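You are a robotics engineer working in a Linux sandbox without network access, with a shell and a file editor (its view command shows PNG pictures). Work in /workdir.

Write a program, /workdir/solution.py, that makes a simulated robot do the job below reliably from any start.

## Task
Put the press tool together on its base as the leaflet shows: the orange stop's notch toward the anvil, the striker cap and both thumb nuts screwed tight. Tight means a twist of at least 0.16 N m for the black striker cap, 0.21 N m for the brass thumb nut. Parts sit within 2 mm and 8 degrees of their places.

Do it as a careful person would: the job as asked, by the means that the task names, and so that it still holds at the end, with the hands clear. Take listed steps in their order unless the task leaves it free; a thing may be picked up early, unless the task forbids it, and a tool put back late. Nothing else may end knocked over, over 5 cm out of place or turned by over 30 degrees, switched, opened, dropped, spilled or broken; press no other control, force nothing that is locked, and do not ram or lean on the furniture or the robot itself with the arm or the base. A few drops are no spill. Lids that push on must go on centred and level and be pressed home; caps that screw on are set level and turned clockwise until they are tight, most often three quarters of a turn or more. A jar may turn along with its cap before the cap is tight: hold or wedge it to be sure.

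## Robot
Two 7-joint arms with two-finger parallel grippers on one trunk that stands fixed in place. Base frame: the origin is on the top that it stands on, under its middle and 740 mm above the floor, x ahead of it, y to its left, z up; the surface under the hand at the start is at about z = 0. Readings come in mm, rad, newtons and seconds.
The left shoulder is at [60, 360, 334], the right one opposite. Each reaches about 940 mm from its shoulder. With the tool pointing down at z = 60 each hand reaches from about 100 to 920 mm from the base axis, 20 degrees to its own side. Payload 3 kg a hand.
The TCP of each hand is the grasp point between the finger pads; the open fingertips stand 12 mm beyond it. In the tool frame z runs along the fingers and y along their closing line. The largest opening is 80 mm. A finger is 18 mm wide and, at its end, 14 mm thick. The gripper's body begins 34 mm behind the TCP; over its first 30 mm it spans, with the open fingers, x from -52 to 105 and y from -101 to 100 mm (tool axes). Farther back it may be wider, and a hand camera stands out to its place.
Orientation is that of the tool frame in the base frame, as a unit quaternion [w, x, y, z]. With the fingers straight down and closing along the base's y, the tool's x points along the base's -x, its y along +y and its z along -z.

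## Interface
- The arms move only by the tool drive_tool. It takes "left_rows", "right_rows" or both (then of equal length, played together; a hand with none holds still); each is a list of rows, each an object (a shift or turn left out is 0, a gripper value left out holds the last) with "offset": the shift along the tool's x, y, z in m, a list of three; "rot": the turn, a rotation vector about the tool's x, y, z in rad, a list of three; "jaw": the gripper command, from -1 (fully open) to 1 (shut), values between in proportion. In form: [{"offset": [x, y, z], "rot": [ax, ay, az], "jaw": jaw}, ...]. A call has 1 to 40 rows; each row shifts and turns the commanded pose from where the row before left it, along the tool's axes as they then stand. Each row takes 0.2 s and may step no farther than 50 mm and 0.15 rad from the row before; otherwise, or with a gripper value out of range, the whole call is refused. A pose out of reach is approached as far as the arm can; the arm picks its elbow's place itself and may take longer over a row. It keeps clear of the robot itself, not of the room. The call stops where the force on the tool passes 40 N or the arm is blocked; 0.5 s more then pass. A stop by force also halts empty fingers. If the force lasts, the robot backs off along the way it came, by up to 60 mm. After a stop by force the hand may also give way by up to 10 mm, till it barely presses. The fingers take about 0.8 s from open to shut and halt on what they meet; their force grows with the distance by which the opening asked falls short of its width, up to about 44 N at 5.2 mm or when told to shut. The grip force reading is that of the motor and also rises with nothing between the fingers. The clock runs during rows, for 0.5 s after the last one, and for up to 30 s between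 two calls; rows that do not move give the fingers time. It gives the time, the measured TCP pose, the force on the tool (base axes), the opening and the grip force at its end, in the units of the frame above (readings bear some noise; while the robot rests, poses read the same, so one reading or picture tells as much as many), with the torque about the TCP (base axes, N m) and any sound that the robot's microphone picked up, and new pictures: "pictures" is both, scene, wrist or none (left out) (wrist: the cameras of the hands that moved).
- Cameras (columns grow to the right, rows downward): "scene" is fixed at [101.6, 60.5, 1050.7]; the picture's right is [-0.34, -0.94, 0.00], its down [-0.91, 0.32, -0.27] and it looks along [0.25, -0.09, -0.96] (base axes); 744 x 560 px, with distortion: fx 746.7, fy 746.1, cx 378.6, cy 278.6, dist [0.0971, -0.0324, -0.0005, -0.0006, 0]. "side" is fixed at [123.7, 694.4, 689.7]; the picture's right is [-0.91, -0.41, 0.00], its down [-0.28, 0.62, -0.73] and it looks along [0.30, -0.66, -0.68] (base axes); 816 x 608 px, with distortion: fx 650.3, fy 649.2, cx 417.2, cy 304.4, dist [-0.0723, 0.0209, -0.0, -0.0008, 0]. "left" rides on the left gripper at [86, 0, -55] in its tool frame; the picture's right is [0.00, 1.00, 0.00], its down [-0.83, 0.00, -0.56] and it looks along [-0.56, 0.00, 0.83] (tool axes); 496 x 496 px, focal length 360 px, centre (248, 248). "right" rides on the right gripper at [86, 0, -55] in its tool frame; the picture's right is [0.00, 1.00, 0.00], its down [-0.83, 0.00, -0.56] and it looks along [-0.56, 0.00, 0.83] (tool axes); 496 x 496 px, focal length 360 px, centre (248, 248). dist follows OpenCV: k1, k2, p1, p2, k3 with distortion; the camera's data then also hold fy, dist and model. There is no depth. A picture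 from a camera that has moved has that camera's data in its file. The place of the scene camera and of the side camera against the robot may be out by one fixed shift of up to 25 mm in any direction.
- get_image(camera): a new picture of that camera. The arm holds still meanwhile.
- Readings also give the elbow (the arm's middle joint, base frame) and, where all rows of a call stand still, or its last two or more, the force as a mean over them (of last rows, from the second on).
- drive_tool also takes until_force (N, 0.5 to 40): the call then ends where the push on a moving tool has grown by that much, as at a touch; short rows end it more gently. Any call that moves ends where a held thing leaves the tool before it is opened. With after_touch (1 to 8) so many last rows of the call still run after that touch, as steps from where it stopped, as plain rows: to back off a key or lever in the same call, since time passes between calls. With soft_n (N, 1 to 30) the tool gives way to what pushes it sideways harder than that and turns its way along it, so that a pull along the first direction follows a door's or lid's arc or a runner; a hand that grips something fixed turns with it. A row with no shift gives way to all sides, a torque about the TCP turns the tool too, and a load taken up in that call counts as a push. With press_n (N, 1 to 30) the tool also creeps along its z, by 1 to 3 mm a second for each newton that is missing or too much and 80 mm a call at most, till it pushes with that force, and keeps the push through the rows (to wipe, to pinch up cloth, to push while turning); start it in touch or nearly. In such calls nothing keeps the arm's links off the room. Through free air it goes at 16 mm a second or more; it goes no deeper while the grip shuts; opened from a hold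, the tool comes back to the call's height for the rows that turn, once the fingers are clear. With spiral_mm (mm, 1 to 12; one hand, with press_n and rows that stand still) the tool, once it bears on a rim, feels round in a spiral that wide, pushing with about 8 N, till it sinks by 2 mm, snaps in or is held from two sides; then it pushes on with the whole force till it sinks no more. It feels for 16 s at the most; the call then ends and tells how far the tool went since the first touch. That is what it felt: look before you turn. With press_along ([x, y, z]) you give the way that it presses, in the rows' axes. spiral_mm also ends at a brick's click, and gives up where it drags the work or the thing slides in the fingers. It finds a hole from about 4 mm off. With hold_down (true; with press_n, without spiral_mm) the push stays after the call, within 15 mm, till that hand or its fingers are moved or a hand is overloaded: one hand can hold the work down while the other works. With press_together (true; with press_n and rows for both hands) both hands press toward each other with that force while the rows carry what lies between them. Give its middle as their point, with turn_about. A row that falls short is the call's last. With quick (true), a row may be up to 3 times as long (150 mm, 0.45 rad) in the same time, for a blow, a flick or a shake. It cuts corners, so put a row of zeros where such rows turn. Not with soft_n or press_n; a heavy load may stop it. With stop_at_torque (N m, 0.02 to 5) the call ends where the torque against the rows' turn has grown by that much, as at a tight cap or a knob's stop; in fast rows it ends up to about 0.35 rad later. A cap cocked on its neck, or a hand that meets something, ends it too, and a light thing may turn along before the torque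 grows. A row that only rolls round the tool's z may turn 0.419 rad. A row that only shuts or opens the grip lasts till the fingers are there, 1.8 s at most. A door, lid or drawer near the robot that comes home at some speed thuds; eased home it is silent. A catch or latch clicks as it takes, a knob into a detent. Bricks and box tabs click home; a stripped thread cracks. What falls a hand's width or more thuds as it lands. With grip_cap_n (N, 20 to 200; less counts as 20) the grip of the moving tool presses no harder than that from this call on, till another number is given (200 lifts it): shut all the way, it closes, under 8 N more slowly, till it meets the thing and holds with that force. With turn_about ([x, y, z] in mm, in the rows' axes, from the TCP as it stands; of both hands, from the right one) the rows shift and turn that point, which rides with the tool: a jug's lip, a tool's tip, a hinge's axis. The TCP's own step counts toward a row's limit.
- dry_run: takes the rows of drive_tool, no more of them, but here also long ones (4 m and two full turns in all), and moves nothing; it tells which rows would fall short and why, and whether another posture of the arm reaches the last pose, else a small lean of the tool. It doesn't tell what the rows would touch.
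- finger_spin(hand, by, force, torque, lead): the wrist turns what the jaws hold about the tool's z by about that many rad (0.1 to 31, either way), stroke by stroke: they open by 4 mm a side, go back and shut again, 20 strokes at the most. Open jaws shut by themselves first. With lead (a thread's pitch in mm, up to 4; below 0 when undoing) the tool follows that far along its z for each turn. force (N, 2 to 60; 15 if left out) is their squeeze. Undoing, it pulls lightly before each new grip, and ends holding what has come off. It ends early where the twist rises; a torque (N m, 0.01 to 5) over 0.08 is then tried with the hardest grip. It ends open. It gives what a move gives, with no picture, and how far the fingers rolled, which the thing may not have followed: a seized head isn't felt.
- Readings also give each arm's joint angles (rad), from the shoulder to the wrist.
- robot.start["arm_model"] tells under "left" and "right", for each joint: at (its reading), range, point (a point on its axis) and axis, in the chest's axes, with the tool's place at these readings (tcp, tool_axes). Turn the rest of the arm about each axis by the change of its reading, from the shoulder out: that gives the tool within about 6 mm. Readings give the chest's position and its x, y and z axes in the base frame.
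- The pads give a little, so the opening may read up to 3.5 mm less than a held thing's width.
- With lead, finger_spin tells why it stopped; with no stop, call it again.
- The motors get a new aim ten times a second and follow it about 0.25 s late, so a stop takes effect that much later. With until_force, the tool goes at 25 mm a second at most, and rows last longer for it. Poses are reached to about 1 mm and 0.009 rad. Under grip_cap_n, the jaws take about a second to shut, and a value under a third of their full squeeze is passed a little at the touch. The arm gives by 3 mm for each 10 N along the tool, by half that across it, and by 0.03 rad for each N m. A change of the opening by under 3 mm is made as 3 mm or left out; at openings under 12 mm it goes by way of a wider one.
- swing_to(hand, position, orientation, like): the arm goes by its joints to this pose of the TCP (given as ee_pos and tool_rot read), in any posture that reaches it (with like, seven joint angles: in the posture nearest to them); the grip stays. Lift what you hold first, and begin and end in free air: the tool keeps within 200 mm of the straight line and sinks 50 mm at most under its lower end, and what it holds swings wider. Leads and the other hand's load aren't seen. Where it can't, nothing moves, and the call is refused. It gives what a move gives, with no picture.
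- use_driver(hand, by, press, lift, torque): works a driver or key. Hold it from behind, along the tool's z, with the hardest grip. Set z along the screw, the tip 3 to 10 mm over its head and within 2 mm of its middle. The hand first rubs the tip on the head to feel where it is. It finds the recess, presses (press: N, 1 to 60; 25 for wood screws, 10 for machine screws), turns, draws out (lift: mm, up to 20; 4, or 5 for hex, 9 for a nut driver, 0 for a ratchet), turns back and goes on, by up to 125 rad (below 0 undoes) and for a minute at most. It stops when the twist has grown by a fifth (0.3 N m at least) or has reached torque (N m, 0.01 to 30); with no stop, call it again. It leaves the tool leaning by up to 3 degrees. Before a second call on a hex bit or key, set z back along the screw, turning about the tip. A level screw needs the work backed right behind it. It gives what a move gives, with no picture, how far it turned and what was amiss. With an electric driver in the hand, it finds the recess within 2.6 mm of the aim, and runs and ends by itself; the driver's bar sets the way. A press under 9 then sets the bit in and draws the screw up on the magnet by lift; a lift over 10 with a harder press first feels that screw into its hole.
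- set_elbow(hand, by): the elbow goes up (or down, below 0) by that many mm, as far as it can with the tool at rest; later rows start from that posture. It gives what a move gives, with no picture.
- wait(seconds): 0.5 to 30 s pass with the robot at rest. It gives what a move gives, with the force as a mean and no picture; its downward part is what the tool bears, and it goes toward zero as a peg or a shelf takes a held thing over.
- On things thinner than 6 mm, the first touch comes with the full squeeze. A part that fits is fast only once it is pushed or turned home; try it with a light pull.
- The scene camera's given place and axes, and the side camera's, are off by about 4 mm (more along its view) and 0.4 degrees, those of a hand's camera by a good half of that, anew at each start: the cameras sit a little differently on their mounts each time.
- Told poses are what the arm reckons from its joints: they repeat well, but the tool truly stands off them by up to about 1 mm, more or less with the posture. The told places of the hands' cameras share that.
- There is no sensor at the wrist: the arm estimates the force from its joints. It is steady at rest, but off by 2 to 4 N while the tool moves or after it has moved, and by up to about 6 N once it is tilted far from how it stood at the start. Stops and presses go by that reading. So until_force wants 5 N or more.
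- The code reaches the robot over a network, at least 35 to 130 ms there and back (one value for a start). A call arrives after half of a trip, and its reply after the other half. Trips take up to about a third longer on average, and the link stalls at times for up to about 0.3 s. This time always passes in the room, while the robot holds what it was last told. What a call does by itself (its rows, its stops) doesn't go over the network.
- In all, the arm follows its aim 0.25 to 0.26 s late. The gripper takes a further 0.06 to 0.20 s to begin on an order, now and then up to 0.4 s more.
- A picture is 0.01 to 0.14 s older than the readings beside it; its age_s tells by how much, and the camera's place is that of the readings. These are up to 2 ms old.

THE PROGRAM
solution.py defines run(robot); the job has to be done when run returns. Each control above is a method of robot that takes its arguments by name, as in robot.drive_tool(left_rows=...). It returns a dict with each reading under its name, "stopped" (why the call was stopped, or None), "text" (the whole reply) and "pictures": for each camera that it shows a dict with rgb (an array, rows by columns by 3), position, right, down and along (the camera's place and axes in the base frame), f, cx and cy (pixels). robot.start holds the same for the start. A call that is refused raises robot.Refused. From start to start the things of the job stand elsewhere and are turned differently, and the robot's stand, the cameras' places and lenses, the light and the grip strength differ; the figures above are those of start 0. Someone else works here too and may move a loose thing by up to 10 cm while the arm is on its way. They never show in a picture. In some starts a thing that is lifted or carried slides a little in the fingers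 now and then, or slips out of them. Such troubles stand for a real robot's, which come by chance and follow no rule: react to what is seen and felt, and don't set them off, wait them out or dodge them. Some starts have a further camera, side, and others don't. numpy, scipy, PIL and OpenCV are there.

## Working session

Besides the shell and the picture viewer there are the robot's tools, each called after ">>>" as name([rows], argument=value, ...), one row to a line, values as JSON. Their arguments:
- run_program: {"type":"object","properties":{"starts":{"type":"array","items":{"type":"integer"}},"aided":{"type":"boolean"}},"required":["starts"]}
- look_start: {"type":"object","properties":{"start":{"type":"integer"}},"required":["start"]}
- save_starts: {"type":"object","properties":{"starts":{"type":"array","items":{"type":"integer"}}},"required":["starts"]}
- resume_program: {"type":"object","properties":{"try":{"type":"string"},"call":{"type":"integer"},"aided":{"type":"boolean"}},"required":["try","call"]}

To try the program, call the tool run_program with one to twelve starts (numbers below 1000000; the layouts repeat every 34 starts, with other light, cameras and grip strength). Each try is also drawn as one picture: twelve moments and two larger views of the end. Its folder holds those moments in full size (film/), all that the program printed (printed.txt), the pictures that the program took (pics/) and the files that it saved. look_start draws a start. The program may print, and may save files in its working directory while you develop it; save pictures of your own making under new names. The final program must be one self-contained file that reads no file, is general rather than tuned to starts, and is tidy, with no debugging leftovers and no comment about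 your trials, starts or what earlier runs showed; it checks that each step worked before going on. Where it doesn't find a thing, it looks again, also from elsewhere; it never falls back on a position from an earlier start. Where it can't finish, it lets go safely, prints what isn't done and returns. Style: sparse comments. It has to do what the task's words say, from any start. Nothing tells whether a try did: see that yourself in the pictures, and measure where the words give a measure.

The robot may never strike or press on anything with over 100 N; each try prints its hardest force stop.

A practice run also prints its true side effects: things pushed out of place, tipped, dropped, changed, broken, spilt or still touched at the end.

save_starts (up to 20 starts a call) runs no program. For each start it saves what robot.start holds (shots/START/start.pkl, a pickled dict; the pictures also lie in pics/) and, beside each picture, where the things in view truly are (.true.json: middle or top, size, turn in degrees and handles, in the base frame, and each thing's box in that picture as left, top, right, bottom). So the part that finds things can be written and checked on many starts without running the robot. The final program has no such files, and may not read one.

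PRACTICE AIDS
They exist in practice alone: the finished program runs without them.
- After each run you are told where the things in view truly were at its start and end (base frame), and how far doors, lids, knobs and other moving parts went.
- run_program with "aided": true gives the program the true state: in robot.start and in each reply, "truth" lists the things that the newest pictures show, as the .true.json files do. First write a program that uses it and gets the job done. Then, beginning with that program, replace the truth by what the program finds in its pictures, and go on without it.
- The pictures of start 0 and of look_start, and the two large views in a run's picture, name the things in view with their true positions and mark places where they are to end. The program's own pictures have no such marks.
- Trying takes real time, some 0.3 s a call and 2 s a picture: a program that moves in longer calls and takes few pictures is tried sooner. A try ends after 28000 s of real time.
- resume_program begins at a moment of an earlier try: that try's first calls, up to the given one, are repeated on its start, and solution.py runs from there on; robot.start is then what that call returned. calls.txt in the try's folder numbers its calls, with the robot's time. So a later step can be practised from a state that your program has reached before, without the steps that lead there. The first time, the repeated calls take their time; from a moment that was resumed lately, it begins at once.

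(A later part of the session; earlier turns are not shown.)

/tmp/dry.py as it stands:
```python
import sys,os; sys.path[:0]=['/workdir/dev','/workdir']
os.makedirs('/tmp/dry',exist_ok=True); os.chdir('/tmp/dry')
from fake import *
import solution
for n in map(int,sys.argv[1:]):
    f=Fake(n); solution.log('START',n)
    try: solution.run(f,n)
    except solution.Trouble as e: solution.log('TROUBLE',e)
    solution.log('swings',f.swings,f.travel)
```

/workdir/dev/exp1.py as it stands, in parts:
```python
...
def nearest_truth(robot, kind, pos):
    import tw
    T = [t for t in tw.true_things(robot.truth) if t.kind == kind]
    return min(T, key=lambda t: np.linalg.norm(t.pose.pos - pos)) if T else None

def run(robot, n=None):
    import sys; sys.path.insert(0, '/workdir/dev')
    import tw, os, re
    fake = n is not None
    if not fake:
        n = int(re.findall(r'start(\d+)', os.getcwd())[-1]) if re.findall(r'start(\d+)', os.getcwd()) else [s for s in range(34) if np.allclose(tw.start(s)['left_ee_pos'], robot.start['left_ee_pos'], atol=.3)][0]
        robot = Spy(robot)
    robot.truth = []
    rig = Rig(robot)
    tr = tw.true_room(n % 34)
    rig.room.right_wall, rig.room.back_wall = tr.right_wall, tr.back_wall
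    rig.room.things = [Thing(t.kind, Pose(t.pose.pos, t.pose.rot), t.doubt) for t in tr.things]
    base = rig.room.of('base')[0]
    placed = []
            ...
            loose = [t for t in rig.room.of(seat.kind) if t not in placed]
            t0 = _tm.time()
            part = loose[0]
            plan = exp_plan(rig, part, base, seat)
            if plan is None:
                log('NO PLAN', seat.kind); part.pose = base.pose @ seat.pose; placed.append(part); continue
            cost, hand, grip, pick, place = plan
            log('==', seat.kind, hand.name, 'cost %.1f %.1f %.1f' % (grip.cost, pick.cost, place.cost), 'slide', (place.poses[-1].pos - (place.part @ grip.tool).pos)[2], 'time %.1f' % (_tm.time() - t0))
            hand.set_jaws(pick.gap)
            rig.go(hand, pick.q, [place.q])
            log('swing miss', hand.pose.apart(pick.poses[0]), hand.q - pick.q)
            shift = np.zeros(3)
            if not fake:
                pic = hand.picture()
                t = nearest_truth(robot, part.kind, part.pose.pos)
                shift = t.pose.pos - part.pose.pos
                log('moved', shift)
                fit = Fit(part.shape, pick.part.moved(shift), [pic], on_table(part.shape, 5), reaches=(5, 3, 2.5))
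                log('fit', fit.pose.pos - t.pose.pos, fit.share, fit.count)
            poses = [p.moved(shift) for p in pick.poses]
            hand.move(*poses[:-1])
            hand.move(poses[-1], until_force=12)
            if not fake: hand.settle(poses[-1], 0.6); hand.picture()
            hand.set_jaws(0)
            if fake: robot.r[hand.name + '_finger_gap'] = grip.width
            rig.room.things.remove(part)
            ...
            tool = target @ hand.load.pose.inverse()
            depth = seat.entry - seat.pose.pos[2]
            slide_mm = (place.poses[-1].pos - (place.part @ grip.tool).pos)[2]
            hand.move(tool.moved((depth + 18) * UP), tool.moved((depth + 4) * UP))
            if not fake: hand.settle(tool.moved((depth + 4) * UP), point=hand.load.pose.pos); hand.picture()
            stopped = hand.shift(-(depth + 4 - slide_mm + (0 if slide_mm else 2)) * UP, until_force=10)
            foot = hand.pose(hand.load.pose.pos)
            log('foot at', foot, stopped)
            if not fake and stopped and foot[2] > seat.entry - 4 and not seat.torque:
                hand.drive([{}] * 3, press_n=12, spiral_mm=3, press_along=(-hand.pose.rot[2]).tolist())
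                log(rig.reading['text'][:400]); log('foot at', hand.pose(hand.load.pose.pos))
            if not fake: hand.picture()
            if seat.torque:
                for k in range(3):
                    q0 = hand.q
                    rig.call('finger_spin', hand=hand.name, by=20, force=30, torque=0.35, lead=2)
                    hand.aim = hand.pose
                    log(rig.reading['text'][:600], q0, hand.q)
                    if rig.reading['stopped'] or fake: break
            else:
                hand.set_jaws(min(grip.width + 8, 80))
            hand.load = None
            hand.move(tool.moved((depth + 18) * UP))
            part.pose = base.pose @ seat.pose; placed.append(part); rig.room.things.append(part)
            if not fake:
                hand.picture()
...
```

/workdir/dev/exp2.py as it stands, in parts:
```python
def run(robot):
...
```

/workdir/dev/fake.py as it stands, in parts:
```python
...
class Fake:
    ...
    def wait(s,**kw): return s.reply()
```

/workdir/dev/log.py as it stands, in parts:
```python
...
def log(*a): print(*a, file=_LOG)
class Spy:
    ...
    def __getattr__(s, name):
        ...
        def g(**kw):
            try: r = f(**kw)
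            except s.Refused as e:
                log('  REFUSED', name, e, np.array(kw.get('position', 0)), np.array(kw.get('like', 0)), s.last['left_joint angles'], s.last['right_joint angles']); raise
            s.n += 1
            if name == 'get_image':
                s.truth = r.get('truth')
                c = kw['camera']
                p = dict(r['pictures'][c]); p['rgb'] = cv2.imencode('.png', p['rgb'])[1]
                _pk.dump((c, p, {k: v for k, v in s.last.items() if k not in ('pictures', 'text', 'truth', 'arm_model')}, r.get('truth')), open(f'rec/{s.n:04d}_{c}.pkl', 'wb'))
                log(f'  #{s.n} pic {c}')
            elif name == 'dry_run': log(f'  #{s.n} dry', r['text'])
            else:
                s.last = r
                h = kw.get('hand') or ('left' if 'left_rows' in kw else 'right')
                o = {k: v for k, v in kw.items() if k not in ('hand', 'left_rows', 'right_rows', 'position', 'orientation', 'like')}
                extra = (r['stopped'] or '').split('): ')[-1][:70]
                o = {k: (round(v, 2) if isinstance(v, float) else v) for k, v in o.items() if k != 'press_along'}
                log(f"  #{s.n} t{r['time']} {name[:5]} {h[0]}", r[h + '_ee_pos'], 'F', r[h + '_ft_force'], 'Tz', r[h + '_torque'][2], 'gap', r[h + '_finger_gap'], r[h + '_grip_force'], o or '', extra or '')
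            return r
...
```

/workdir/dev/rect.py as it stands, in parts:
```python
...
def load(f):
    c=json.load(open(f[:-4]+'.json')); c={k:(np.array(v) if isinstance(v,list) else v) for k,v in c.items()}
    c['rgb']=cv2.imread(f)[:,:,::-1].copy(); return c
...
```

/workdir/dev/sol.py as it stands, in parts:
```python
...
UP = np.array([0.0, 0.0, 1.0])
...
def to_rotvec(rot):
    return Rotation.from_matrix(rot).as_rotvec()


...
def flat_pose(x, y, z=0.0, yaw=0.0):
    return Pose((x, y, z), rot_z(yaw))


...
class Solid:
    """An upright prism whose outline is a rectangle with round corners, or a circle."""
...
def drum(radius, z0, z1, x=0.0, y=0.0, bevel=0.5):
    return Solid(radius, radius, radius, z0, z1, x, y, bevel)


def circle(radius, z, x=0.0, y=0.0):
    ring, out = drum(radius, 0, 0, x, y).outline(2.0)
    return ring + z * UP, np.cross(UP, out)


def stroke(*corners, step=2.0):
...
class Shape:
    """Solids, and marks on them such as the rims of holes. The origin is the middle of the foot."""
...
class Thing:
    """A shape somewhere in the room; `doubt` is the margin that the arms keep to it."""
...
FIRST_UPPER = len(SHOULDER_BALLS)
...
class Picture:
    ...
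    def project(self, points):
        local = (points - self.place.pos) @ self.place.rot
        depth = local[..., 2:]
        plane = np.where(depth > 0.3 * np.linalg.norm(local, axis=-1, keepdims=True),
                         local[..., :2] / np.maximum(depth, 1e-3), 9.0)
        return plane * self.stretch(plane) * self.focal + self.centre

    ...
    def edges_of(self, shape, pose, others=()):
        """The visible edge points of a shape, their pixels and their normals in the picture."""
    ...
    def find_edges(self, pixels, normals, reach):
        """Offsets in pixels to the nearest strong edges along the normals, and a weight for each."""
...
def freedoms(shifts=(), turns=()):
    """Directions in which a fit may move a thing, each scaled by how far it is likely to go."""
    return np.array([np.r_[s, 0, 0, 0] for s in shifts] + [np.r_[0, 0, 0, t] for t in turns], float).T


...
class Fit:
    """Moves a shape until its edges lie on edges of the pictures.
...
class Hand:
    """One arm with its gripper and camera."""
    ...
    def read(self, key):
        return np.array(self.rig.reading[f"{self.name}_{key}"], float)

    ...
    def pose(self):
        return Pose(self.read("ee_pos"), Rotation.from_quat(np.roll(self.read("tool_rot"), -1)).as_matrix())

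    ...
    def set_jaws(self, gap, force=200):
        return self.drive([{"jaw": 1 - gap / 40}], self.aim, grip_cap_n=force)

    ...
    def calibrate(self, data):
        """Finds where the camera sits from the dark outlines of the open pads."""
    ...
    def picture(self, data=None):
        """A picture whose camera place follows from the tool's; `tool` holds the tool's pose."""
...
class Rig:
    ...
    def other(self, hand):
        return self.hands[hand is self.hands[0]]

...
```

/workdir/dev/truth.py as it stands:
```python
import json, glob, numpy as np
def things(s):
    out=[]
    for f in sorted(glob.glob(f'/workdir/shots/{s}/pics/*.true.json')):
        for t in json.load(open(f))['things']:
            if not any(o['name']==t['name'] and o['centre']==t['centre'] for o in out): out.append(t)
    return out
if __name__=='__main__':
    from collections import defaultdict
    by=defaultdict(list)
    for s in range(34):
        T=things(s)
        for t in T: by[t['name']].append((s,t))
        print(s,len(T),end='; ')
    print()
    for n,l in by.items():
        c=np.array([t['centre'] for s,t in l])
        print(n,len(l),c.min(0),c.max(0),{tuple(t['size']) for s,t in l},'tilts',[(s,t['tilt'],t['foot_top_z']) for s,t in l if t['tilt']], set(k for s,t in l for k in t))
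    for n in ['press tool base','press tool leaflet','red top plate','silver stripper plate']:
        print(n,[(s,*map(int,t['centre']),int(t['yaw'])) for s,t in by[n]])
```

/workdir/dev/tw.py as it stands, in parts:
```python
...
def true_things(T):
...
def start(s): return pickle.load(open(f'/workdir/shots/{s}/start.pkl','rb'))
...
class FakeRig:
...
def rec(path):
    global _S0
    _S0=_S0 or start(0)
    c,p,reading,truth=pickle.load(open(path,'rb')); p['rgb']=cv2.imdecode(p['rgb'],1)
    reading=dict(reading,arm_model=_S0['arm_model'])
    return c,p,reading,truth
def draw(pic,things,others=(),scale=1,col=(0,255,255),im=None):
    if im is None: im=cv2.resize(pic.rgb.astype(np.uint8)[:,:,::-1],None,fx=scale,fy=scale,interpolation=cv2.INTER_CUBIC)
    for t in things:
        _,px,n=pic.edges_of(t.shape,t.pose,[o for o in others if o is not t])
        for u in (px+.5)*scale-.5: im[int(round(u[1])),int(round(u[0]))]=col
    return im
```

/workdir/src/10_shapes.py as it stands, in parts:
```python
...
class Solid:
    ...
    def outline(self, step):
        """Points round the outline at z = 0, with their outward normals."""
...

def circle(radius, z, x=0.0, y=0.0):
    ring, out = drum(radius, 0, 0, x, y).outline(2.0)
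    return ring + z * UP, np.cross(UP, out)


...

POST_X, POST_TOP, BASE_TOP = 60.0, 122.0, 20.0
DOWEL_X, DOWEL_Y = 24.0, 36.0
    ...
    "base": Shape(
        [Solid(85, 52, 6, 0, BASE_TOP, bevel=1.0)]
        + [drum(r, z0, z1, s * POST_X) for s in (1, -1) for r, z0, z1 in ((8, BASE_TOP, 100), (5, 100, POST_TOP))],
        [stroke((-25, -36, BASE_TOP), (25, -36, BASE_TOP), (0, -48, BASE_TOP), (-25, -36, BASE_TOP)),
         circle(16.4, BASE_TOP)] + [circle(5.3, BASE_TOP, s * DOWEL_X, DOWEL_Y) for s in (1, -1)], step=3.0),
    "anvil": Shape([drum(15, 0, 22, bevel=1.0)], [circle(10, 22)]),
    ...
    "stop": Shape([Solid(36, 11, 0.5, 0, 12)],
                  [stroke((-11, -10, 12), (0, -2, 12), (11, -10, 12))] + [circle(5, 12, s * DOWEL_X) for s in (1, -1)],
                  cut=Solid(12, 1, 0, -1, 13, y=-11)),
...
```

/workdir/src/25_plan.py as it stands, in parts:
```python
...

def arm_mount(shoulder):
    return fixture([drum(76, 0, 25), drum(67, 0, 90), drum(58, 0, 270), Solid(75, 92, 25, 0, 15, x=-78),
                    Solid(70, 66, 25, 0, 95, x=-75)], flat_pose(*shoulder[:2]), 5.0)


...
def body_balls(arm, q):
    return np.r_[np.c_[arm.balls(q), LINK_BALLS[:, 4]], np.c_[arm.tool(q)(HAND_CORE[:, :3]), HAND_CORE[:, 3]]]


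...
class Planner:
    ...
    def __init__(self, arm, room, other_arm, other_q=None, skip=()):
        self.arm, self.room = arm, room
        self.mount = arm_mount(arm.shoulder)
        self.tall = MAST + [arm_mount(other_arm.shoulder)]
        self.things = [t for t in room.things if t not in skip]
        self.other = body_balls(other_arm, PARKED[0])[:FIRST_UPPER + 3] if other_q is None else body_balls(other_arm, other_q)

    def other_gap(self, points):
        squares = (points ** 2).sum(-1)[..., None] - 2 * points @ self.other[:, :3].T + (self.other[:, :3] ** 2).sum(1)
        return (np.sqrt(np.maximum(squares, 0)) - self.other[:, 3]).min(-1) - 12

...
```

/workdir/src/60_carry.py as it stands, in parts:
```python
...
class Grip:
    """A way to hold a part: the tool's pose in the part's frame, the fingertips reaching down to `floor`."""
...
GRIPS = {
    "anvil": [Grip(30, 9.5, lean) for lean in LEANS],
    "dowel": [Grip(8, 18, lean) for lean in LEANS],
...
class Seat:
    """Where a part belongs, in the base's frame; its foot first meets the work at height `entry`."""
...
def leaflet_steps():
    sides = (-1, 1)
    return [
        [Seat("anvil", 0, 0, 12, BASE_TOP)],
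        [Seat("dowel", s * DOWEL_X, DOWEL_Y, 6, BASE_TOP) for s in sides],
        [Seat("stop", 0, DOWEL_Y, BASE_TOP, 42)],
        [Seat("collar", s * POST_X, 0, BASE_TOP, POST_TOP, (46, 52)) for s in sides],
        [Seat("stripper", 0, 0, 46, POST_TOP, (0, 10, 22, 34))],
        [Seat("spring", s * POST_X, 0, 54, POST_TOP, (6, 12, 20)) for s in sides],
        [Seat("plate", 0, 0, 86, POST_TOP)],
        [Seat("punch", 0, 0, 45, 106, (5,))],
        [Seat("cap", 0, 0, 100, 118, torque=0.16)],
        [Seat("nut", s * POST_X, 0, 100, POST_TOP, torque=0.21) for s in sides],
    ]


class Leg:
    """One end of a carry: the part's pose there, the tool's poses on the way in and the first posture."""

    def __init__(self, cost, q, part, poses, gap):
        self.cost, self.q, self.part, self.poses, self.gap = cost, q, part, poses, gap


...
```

```bash
cd /workdir; cat >> dev/tw.py <<'E'
def pictures(run):
    """all recorded hand pictures of a run, calibrated"""
    import re
    n=int(re.findall(r'start(\d+)',run)[-1]); S=start(n) if n<34 else None
    hands={}; out=[]
    files=sorted(glob.glob(run+'/rec/*.pkl'))
    for f in files:
        c,p,reading,truth=rec(f)
        if c not in('left','right'): continue
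        if c not in hands:
            rig=FakeRig(dict(reading,**{c+'_finger_gap':80})); hands[c]=Hand(rig,c)
            j=json.load(open(f'{run}/pics/000_{c}.json')); j['rgb']=cv2.imread(f'{run}/pics/000_{c}.png')[:,:,::-1]
            hands[c].calibrate(dict(p,rgb=j['rgb']))
        h=hands[c]; h.rig.reading=reading
        pic=h.picture(p); pic.truth=true_things(truth or []); pic.raw=truth; pic.name=run[-10:]+'/'+os.path.basename(f)[:-4]; pic.gap=h.gap; pic.grip=reading[c+'_grip_force']
        out.append(pic)
    return out
import json
def fit_dims(make,D,obs,iters=4,fixed=(),reach=3):
    """obs: list of [picture,pose,free,others]; returns dims"""
    from scipy.spatial import cKDTree
    D=dict(D); keys=[k for k in D if k not in fixed]
    for it in range(iters):
        sh=make(**D); H=np.eye(len(keys))*1.0; g=np.zeros(len(keys)); shares=[]
        alt=[make(**dict(D,**{k:D[k]+.3})) for k in keys]
        for a in alt: a.step=.3
        for o in obs:
            pic,P0,free,others=o[:4]
            f=Fit(sh,P0,[pic],free,others,reaches=(6,4,3,2.5)); shares.append(f.share); o[4:]=[f]
            pts,px,n=pic.edges_of(sh,f.pose,others)
            if len(pts)<15: continue
            off,w=pic.find_edges(px,n,reach); w=w/(1+(off/(1.5 if it<2 else .7))**2)**2
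            slope=np.stack([((pic.project(pts+.1*e)-px)*n).sum(1)*10 for e in np.eye(3)],1)
            Jp=np.c_[slope,np.cross(pts-f.pose(sh.height/2*UP),slope)]@free
            Jd=[]
            for a in alt:
                _,px2,n2=pic.edges_of(a,f.pose)
                d,i=cKDTree(np.c_[px2,8*np.abs(n2)]).query(np.c_[px,8*np.abs(n)])
                v=((px2[i]-px)*n2[i]).sum(1)*np.sign((n*n2[i]).sum(1))/.3
                Jd.append(np.where((d<6)&(np.abs(v)<8),v,0))
            Jd=np.array(Jd).T
            A=Jp.T@(Jp*w[:,None])+np.eye(Jp.shape[1])*4; B=Jp.T@(Jd*w[:,None])
            st=np.linalg.pinv(free)@np.r_[f.pose(sh.height/2*UP)-P0(sh.height/2*UP),to_rotvec(f.pose.rot@P0.rot.T)]
            H+=Jd.T@(Jd*w[:,None])-B.T@np.linalg.solve(A,B); g+=Jd.T@(w*off)-B.T@np.linalg.solve(A,Jp.T@(w*off)-4*st)
        d=np.linalg.solve(H+3*np.eye(len(keys)),g)
        for k,v in zip(keys,d): D[k]+=float(np.clip(v,-1.5,1.5))
        print('share',np.percentile(shares,[0,25,50,100]))
    print({k:round(v,2) for k,v in D.items()})
    return D
E
cat > /tmp/b.py <<'E'
import sys; sys.path.insert(0,'dev')
from tw import *
P=pictures('runs/007_start0')+pictures('runs/007_start4')
def make(hx,hy,cr,z0,top,bev,px,pr,pz,sr,sz0,sz1,tx,ty0,ty1,pocket,dx,dy,dr):
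    return Shape([Solid(hx,hy,cr,z0,top,bevel=bev)]+[drum(r,a,b,s*px) for s in(1,-1) for r,a,b in((pr,top,pz),(sr,sz0,sz1))],
      [stroke((-tx,ty0,top),(tx,ty0,top),(0,ty1,top),(-tx,ty0,top)),circle(pocket,top)]+[circle(dr,top,s*dx,dy) for s in(1,-1)],step=3.)
D=dict(hx=85,hy=52,cr=6,z0=3,top=24,bev=1,px=60,pr=8,pz=100,sr=5,sz0=104,sz1=122,tx=22,ty0=-33,ty1=-46,pocket=16.4,dx=24,dy=36,dr=5.3)
obs=[]
for p in P:
    b=[t for t in p.truth if t.kind=='base']
    if not b: continue
    others=[t for t in p.truth if t.kind not in('base','leaflet')]
    if len(p.edges_of(make(**D),b[0].pose,others)[0])>150: obs.append([p,b[0].pose,freedoms(1.0*np.eye(3),[UP*.01,(.003,0,0),(0,.003,0)]),others])
print(len(obs))
D=fit_dims(make,D,obs,6)
X=np.array([o[4].pose(12*UP)-o[1](12*UP) for o in obs]); print(X.mean(0),X.std(0))
ims=[draw(o[0],[Thing('x',o[4].pose,shape=make(**D))],o[3],scale=1.5,col=(0,0,255)) for o in obs[1::len(obs)//4][:4]]
cv2.imwrite('view/a.png',np.vstack([np.hstack(ims[:2]),np.hstack(ims[2:])]))
E
time python3 /tmp/b.py
```

```text
41
share [0.55 0.68 0.72 0.87]
share [0.57 0.69 0.74 0.9 ]
share [0.56 0.7  0.75 0.89]
share [0.56 0.7  0.75 0.88]
share [0.56 0.71 0.75 0.88]
share [0.56 0.7  0.74 0.88]
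{'hx': 85.02, 'hy': 52.01, 'cr': 6.37, 'z0': 1.8, 'top': 23.9, 'bev': 1.2, 'px': 60.11, 'pr': 7.94, 'pz': 101.27, 'sr': 4.89, 'sz0': 103.32, 'sz1': 121.17, 'tx': 23.8, 'ty0': -33.03, 'ty1': -43.96, 'pocket': 16.55, 'dx': 24.05, 'dy': 36.04, 'dr': 5.41}
[-0.58 -0.12  0.06] [0.52 0.32 0.43]
real	2m23.785s
user	2m4.510s
sys	0m19.401s
```

View /workdir/view/a.png

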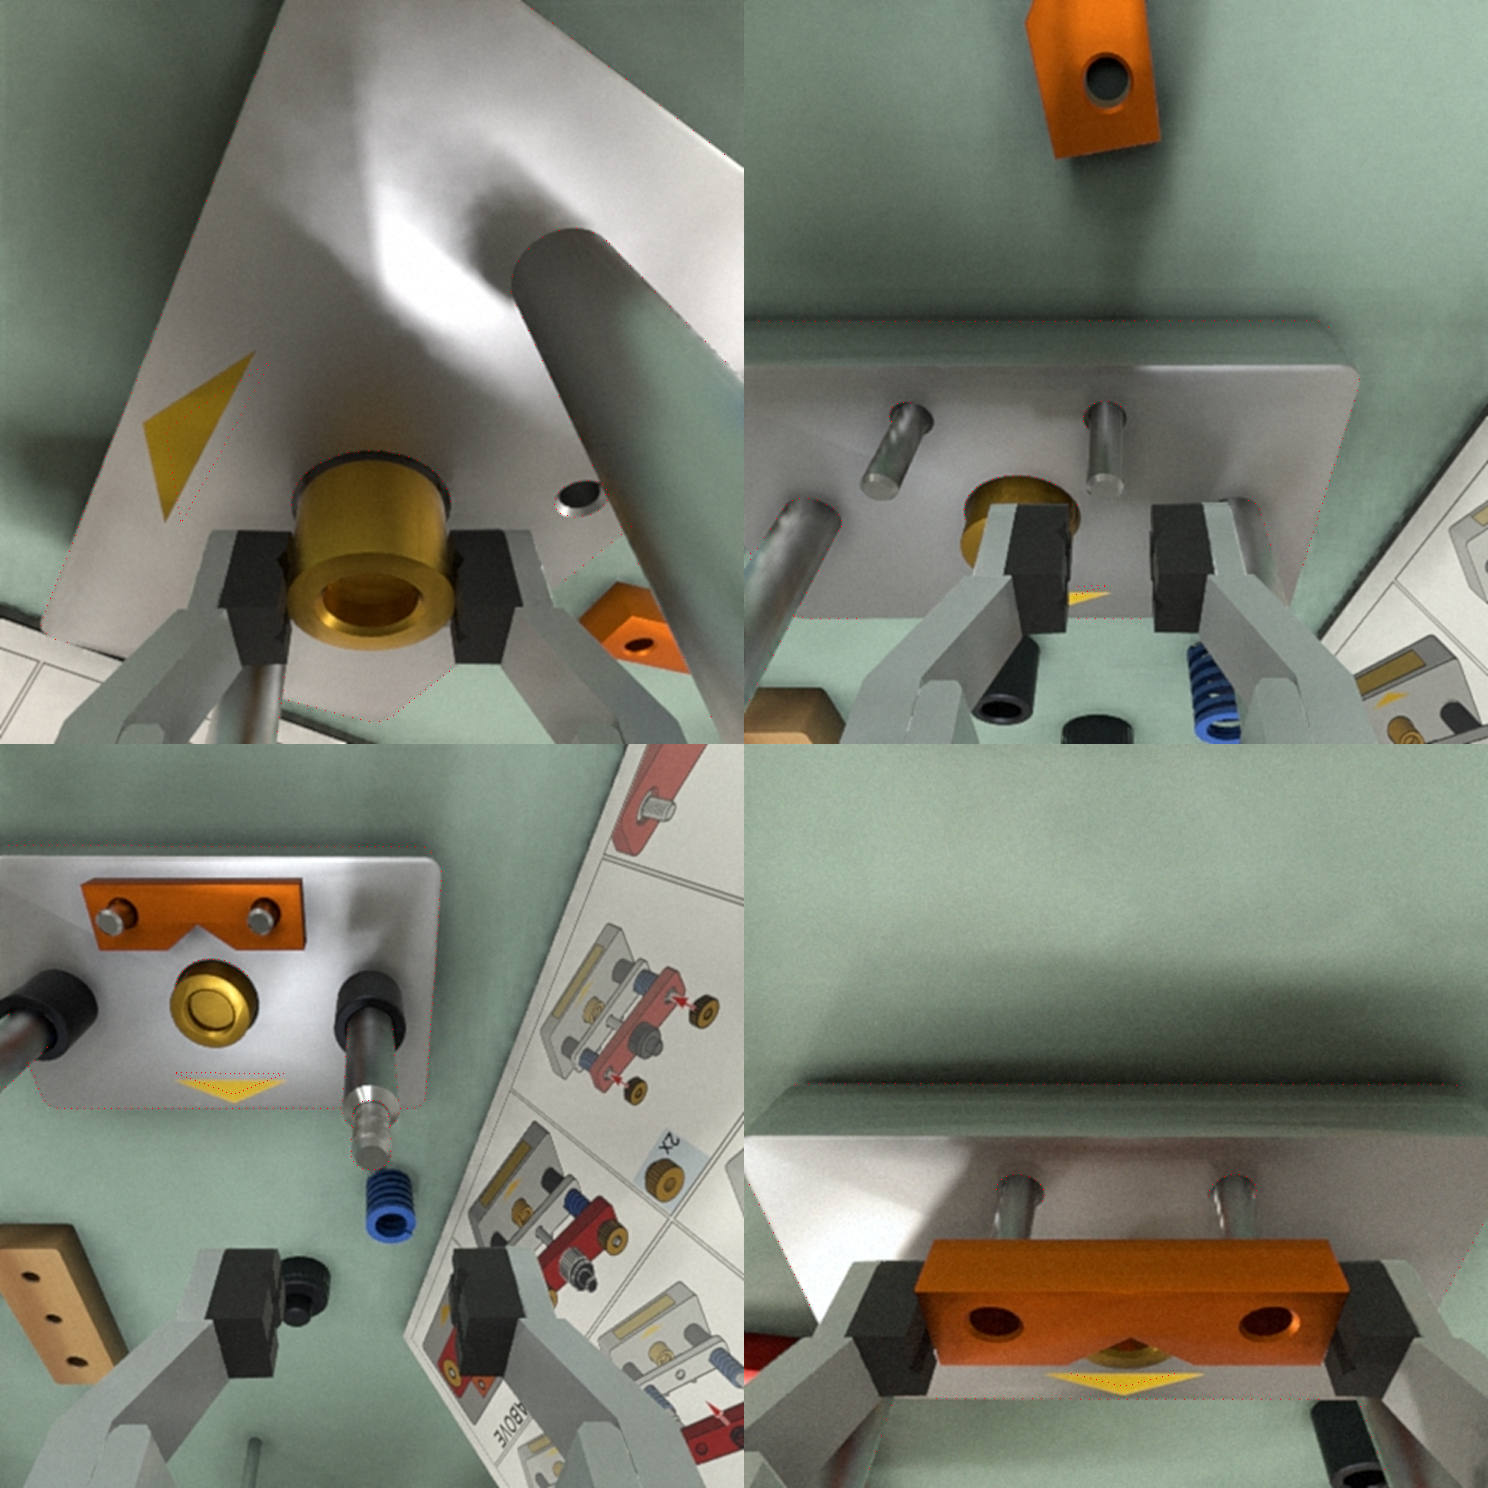

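```bash
cd /workdir; python3 - <<'E'
s=open('src/10_shapes.py').read()
s=s.replace("POST_X, POST_TOP, BASE_TOP = 60.0, 122.0, 20.0","POST_X, POST_TOP, BASE_TOP = 60.0, 122.0, 24.0")
s=s.replace('''[Solid(85, 52, 6, 0, BASE_TOP, bevel=1.0)]
        + [drum(r, z0, z1, s * POST_X) for s in (1, -1) for r, z0, z1 in ((8, BASE_TOP, 100), (5, 100, POST_TOP))],
        [stroke((-25, -36, BASE_TOP), (25, -36, BASE_TOP), (0, -48, BASE_TOP), (-25, -36, BASE_TOP)),
         circle(16.4, BASE_TOP)] + [circle(5.3, BASE_TOP, s * DOWEL_X, DOWEL_Y) for s in (1, -1)], step=3.0),''','''[Solid(85, 52, 6.3, 0, BASE_TOP, bevel=1.2)]
        + [drum(r, z0, z1, s * POST_X) for s in (1, -1) for r, z0, z1 in ((8, BASE_TOP, 101), (4.9, 101, POST_TOP - 0.5))],
        [stroke((-25, -36, BASE_TOP), (25, -36, BASE_TOP), (0, -48, BASE_TOP), (-25, -36, BASE_TOP)),
         rim(Solid(84.6, 51.6, 6, 0, BASE_TOP - 0.4), 4.0), circle(16.5, BASE_TOP)]
        + [circle(5.4, BASE_TOP, s * DOWEL_X, DOWEL_Y) for s in (1, -1)], step=3.0, cut=Solid(90, 60, 0, -1, 10)),''')
s=s.replace('''def circle(radius, z, x=0.0, y=0.0):
    ring, out = drum(radius, 0, 0, x, y).outline(2.0)
    return ring + z * UP, np.cross(UP, out)
''','''def rim(solid, step=2.0):
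    ring, out = solid.outline(step)
    return ring + solid.z1 * UP, np.cross(UP, out)


def circle(radius, z, x=0.0, y=0.0):
    return rim(drum(radius, z, z, x, y))
''')
s=s.replace("[circle(5, 12, s * DOWEL_X) for s in (1, -1)]","[circle(5, 12, s * DOWEL_X, 2) for s in (1, -1)]")
open('src/10_shapes.py','w').write(s)
s=open('src/60_carry.py').read()
a=s.index('        [Seat("anvil"'); b=s.index('    ]\n\n\nclass Leg')
s=s[:a]+'''        [Seat("anvil", 0, 0, 14, BASE_TOP)],
        [Seat("dowel", s * DOWEL_X, DOWEL_Y, 14, BASE_TOP) for s in sides],
        [Seat("stop", 0, DOWEL_Y - 2, BASE_TOP, 48)],
        [Seat("collar", s * POST_X, 0, BASE_TOP, POST_TOP, (41, 47)) for s in sides],
        [Seat("stripper", 0, 0, 50, POST_TOP, (0, 10, 22, 34))],
        [Seat("spring", s * POST_X, 0, 58, POST_TOP, (2, 8, 16)) for s in sides],
        [Seat("plate", 0, 0, 90, POST_TOP)],
        [Seat("punch", 0, 0, 50, 110, (0, 5))],
        [Seat("cap", 0, 0, 104, 120, torque=0.16)],
        [Seat("nut", s * POST_X, 0, 104, POST_TOP, torque=0.21) for s in sides],
'''+s[b:]
s=s.replace('Grip(30, 9.5, lean)','Grip(30, 12, lean)')
open('src/60_carry.py','w').write(s)
s=open('src/25_plan.py').read()
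s=s.replace("Solid(70, 66, 25, 0, 95, x=-75)], flat_pose(*shoulder[:2]), 5.0)","Solid(70, 66, 25, 0, 95, x=-75)], flat_pose(*shoulder[:2]), doubt)")
s=s.replace("def arm_mount(shoulder):","def arm_mount(shoulder, doubt):")
s=s.replace("self.mount = arm_mount(arm.shoulder)","self.mount = arm_mount(arm.shoulder, 35.0)").replace("[arm_mount(other_arm.shoulder)]","[arm_mount(other_arm.shoulder, 47.0)]")
s=s.replace("- self.other[:, 3]).min(-1) - 12","- self.other[:, 3]).min(-1) - 24")
s=s.replace("body_balls(other_arm, other_q)\n","body_balls(other_arm, other_q)\n        self.other[:FIRST_UPPER, 3] += 17\n")
open('src/25_plan.py','w').write(s)
s=open('dev/exp1.py').read()
s=s.replace('''                t = nearest_truth(robot, part.kind, part.pose.pos)
                shift''','''                t = nearest_truth(robot, part.kind, part.pose.pos)
                if np.linalg.norm(t.pose.pos - part.pose.pos) > 3:
                    robot.wait(seconds=1); pic = hand.picture(); t = nearest_truth(robot, part.kind, part.pose.pos)
                shift''')
s=s.replace("stopped and foot[2] > seat.entry - 4 and not seat.torque","stopped and foot[2] > seat.pose.pos[2] + slide_mm + 4 and not seat.torque")
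s=s.replace("log(rig.reading['text'][:400]); ","")
s=s.replace("log(rig.reading['text'][:600], q0, hand.q)","log(rig.reading['text'].split('time:')[0], q0, hand.q)")
s=s.replace("            hand.set_jaws(pick.gap)","            if not fake and n == 0 and seat.kind in (): continue\n            hand.set_jaws(pick.gap)")
open('dev/exp1.py','w').write(s)
E
python3 dev/build.py dev/log.py dev/exp1.py; time python3 /tmp/dry.py 0 3 9; grep "^==\|START\|NO PL\|TROU" /tmp/dry/log.txt | cut -c1-60 | paste - - -
```

```text
START 0	== anvil right cost 0.0 0.5 2.1 slide 0.0 time 1.9	== dowel left cost 0.0 0.6 1.5 slide 0.0 time 2.0
== dowel left cost 0.0 0.4 1.2 slide 0.0 time 1.8	== stop left cost 1.4 1.0 1.5 slide 0.0 time 1.3	== collar left cost 0.0 0.6 1.1 slide 41.0 time 2.1
== collar left cost 0.0 1.3 0.9 slide 41.0 time 2.7	== stripper right cost 1.2 2.3 1.6 slide 0.0 time 6.7	== spring right cost 0.0 0.4 0.8 slide 2.0 time 1.7
== spring right cost 0.0 0.4 0.8 slide 2.0 time 1.9	== plate right cost 0.0 0.4 0.3 slide 0.0 time 0.4	== punch right cost 0.0 1.3 1.3 slide 5.0 time 2.9
== cap right cost 0.0 0.4 0.7 slide 0.0 time 1.3	== nut left cost 0.0 1.2 0.9 slide 0.0 time 3.0	== nut right cost 0.0 1.1 0.8 slide 0.0 time 1.6
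START 3	== anvil left cost 0.0 2.0 2.1 slide 0.0 time 4.1	== dowel left cost 0.0 1.0 1.3 slide 0.0 time 0.9
== dowel left cost 0.0 1.0 1.2 slide 0.0 time 1.1	== stop right cost 1.4 0.9 1.7 slide 0.0 time 1.9	== collar right cost 2.3 1.9 0.9 slide 41.0 time 16.8
== collar left cost 0.0 0.6 1.1 slide 41.0 time 2.0	== stripper right cost 0.1 1.0 1.0 slide 0.0 time 0.7	== spring right cost 0.0 0.5 0.8 slide 2.0 time 2.9
== spring right cost 0.0 1.5 0.8 slide 2.0 time 2.4	== plate left cost 0.0 0.4 0.6 slide 0.0 time 0.1	== punch left cost 0.0 0.5 1.3 slide 5.0 time 4.7
== cap left cost 0.0 0.4 0.7 slide 0.0 time 0.8	== nut left cost 0.0 0.5 1.1 slide 0.0 time 4.3	== nut left cost 0.0 0.5 0.7 slide 0.0 time 0.9
START 9	== anvil right cost 0.0 0.5 2.1 slide 0.0 time 1.9	== dowel left cost 0.0 0.5 1.4 slide 0.0 time 2.0
== dowel left cost 0.0 0.7 1.2 slide 0.0 time 2.8	== stop right cost 0.0 0.8 2.1 slide 0.0 time 0.9	== collar right cost 0.0 0.5 1.0 slide 41.0 time 2.0
== collar right cost 0.0 0.6 1.0 slide 41.0 time 3.7	== stripper right cost 0.1 0.5 0.9 slide 0.0 time 0.7	== spring left cost 0.0 0.5 1.0 slide 2.0 time 0.9
== spring left cost 1.4 0.9 0.6 slide 2.0 time 8.5	== plate left cost 0.0 0.3 0.4 slide 0.0 time 0.2	== punch left cost 1.4 0.7 1.4 slide 5.0 time 14.9
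== cap right cost 0.0 1.5 0.9 slide 0.0 time 1.7	== nut right cost 0.0 4.8 0.7 slide 0.0 time 2.3	== nut left cost 0.0 0.6 0.9 slide 0.0 time 0.8
real	2m20.097s
user	2m17.580s
sys	0m2.629s
```

>>> run_program(starts=[0,3,9], aided=true)

```text
start 0: the program crashed; ended at 219 s after 188 calls; force stops 0; side effects: die spring is still touched; picture: runs/009_start0/film.png
truly, at the start (base frame, mm): press tool base middle [385.0, 40.0, 61.0], turned 9.0 degrees; brass anvil middle [235.0, 134.0, 11.0], turned 51.0 degrees; steel dowel middle [276.0, -151.0, 23.0], turned -82.0 degrees; steel dowel middle [282.0, -191.0, 23.0], turned -82.0 degrees; orange back stop middle [384.0, 173.0, 6.0], turned -72.0 degrees; black stop collar middle [382.0, -76.0, 13.0], turned 141.0 degrees; blue die spring middle [473.0, -67.0, 16.0], turned 160.0 degrees; black stop collar middle [103.0, -113.0, 13.0], turned 34.0 degrees; blue die spring middle [231.0, 39.0, 16.0], turned -14.0 degrees; silver stripper plate middle [226.0, 273.0, 18.0], turned -89.0 degrees; red top plate middle [346.0, 291.0, 24.0], turned -12.0 degrees; steel punch middle [409.0, -376.0, 34.0], turned -122.0 degrees; black striker cap middle [431.0, -151.0, 16.0], turned 139.0 degrees; brass thumb nut middle [302.0, -325.0, 8.0], turned 110.0 degrees; brass thumb nut middle [606.0, -285.0, 8.0], turned -69.0 degrees; press tool leaflet middle [609.0, 7.0, 133.0], turned -92.0 degrees
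truly, at the end (base frame, mm): press tool base middle [385.0, 40.0, 61.0], turned 9.0 degrees; brass anvil middle [385.0, 40.0, 25.0], turned 38.0 degrees; steel dowel middle [356.0, 71.0, 31.0], turned -82.0 degrees; steel dowel middle [403.0, 79.0, 31.0], turned -81.0 degrees; orange back stop middle [380.0, 73.0, 30.0], turned 9.0 degrees; black stop collar middle [326.0, 30.0, 37.0], turned 175.0 degrees; blue die spring middle [325.0, 31.0, 156.0], turned -171.0 degrees; black stop collar middle [444.0, 49.0, 37.0], turned 166.0 degrees; blue die spring middle [231.0, 39.0, 16.0], turned -14.0 degrees; silver stripper plate middle [385.0, 40.0, 54.0], turned -171.0 degrees; red top plate middle [346.0, 291.0, 23.0], turned -12.0 degrees; steel punch middle [409.0, -376.0, 34.0], turned -122.0 degrees; black striker cap middle [431.0, -151.0, 16.0], turned 139.0 degrees; brass thumb nut middle [302.0, -325.0, 8.0], turned 110.0 degrees; brass thumb nut middle [606.0, -285.0, 8.0], turned -69.0 degrees; wooden pin block middle [283.0, -197.0, 10.0], turned -82.0 degrees
Traceback (most recent call last):
  File "solution.py", line 1163, in run
    rig.go(hand, place.q)
    ~~~~~~^^^^^^^^^^^^^^^
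  File "solution.py", line 942, in go
    raise Trouble(f"the {hand.name} arm finds no clear way")
<run_path>.Trouble: the right arm finds no clear way

start 3: the program crashed; ended at 260 s after 200 calls; force stops 0; side effects: none; picture: runs/009_start3/film.png
truly, at the start (base frame, mm): press tool base middle [306.0, 30.0, 61.0], turned -89.0 degrees; brass anvil middle [76.0, -118.0, 11.0], turned 47.0 degrees; steel dowel middle [466.0, -138.0, 23.0], turned -86.0 degrees; steel dowel middle [469.0, -178.0, 23.0], turned -86.0 degrees; orange back stop middle [108.0, 178.0, 6.0], turned -173.0 degrees; black stop collar middle [157.0, -261.0, 13.0], turned -48.0 degrees; blue die spring middle [343.0, 185.0, 16.0], turned 134.0 degrees; black stop collar middle [368.0, -115.0, 13.0], turned 102.0 degrees; blue die spring middle [150.0, -28.0, 16.0], turned 58.0 degrees; silver stripper plate middle [379.0, 365.0, 18.0], turned -97.0 degrees; red top plate middle [506.0, 415.0, 20.0], turned 96.0 degrees; steel punch middle [342.0, -223.0, 34.0], turned -20.0 degrees; black striker cap middle [217.0, -120.0, 16.0], turned -135.0 degrees; brass thumb nut middle [277.0, -203.0, 8.0], turned 173.0 degrees; brass thumb nut middle [404.0, 113.0, 8.0], turned 47.0 degrees; wooden pin block middle [469.0, -184.0, 10.0], turned -86.0 degrees
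truly, at the end (base frame, mm): press tool base middle [306.0, 30.0, 61.0], turned -89.0 degrees; brass anvil middle [306.0, 30.0, 25.0], turned -119.0 degrees; steel dowel middle [341.0, 55.0, 31.0], turned -55.0 degrees; steel dowel middle [342.0, 7.0, 31.0], turned -75.0 degrees; orange back stop middle [340.0, 31.0, 30.0], turned -89.0 degrees; black stop collar middle [304.0, 90.0, 37.0], turned -24.0 degrees; blue die spring middle [304.0, 91.0, 74.0], turned 24.0 degrees; black stop collar middle [308.0, -29.0, 37.0], turned 144.0 degrees; blue die spring middle [150.0, -28.0, 16.0], turned 58.0 degrees; silver stripper plate middle [306.0, 31.0, 54.0], turned -88.0 degrees; red top plate middle [506.0, 415.0, 20.0], turned 96.0 degrees; steel punch middle [342.0, -223.0, 34.0], turned -20.0 degrees; black striker cap middle [217.0, -120.0, 16.0], turned -135.0 degrees; brass thumb nut middle [277.0, -203.0, 8.0], turned 173.0 degrees; brass thumb nut middle [404.0, 113.0, 8.0], turned 47.0 degrees; wooden pin block middle [469.0, -184.0, 10.0], turned -86.0 degrees
Traceback (most recent call last):
  File "solution.py", line 1139, in run
    rig.go(hand, pick.q, [place.q])
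    ~~~~~~^^^^^^^^^^^^^^^^^^^^^^^^^
  File "solution.py", line 942, in go
    raise Trouble(f"the {hand.name} arm finds no clear way")
<run_path>.Trouble: the right arm finds no clear way

start 9: the program ran to its end; ended at 635 s after 326 calls; force stops 0; side effects: none; picture: runs/009_start9/film.png
truly, at the start (base frame, mm): press tool base middle [358.0, 26.0, 61.0], turned -99.0 degrees; brass anvil middle [216.0, 45.0, 11.0], turned -140.0 degrees; steel dowel middle [279.0, -196.0, 23.0], turned -88.0 degrees; steel dowel middle [280.0, -236.0, 23.0], turned -88.0 degrees; orange back stop middle [131.0, 94.0, 6.0], turned 178.0 degrees; black stop collar middle [459.0, -141.0, 13.0], turned 129.0 degrees; blue die spring middle [348.0, -253.0, 16.0], turned -67.0 degrees; black stop collar middle [207.0, -19.0, 13.0], turned -7.0 degrees; blue die spring middle [286.0, -369.0, 16.0], turned -53.0 degrees; silver stripper plate middle [283.0, 255.0, 18.0], turned -97.0 degrees; red top plate middle [438.0, 223.0, 24.0], turned -68.0 degrees; steel punch middle [113.0, -179.0, 34.0], turned 120.0 degrees; black striker cap middle [467.0, -31.0, 16.0], turned 173.0 degrees; brass thumb nut middle [214.0, -321.0, 8.0], turned -89.0 degrees; brass thumb nut middle [433.0, -246.0, 8.0], turned 101.0 degrees; press tool leaflet middle [619.0, -17.0, 133.0], turned -90.0 degrees
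truly, at the end (base frame, mm): press tool base middle [357.0, 26.0, 61.0], turned -100.0 degrees; brass anvil middle [358.0, 26.0, 25.0], turned -145.0 degrees; steel dowel middle [397.0, 44.0, 31.0], turned -10.0 degrees; steel dowel middle [389.0, -3.0, 31.0], turned -56.0 degrees; orange back stop middle [391.0, 21.0, 30.0], turned -100.0 degrees; black stop collar middle [368.0, 86.0, 37.0], turned -32.0 degrees; blue die spring middle [368.0, 85.0, 74.0], turned -40.0 degrees; black stop collar middle [347.0, -33.0, 37.0], turned -4.0 degrees; blue die spring middle [347.0, -33.0, 74.0], turned 59.0 degrees; silver stripper plate middle [358.0, 27.0, 54.0], turned 80.0 degrees; red top plate middle [357.0, 26.0, 100.0], turned -99.0 degrees; steel punch middle [358.0, 26.0, 85.0], turned 35.0 degrees; black striker cap middle [357.0, 26.0, 120.0], turned -128.0 degrees; brass thumb nut middle [214.0, -321.0, 8.0], turned -89.0 degrees; brass thumb nut middle [347.0, -33.0, 112.0], turned 143.0 degrees
```

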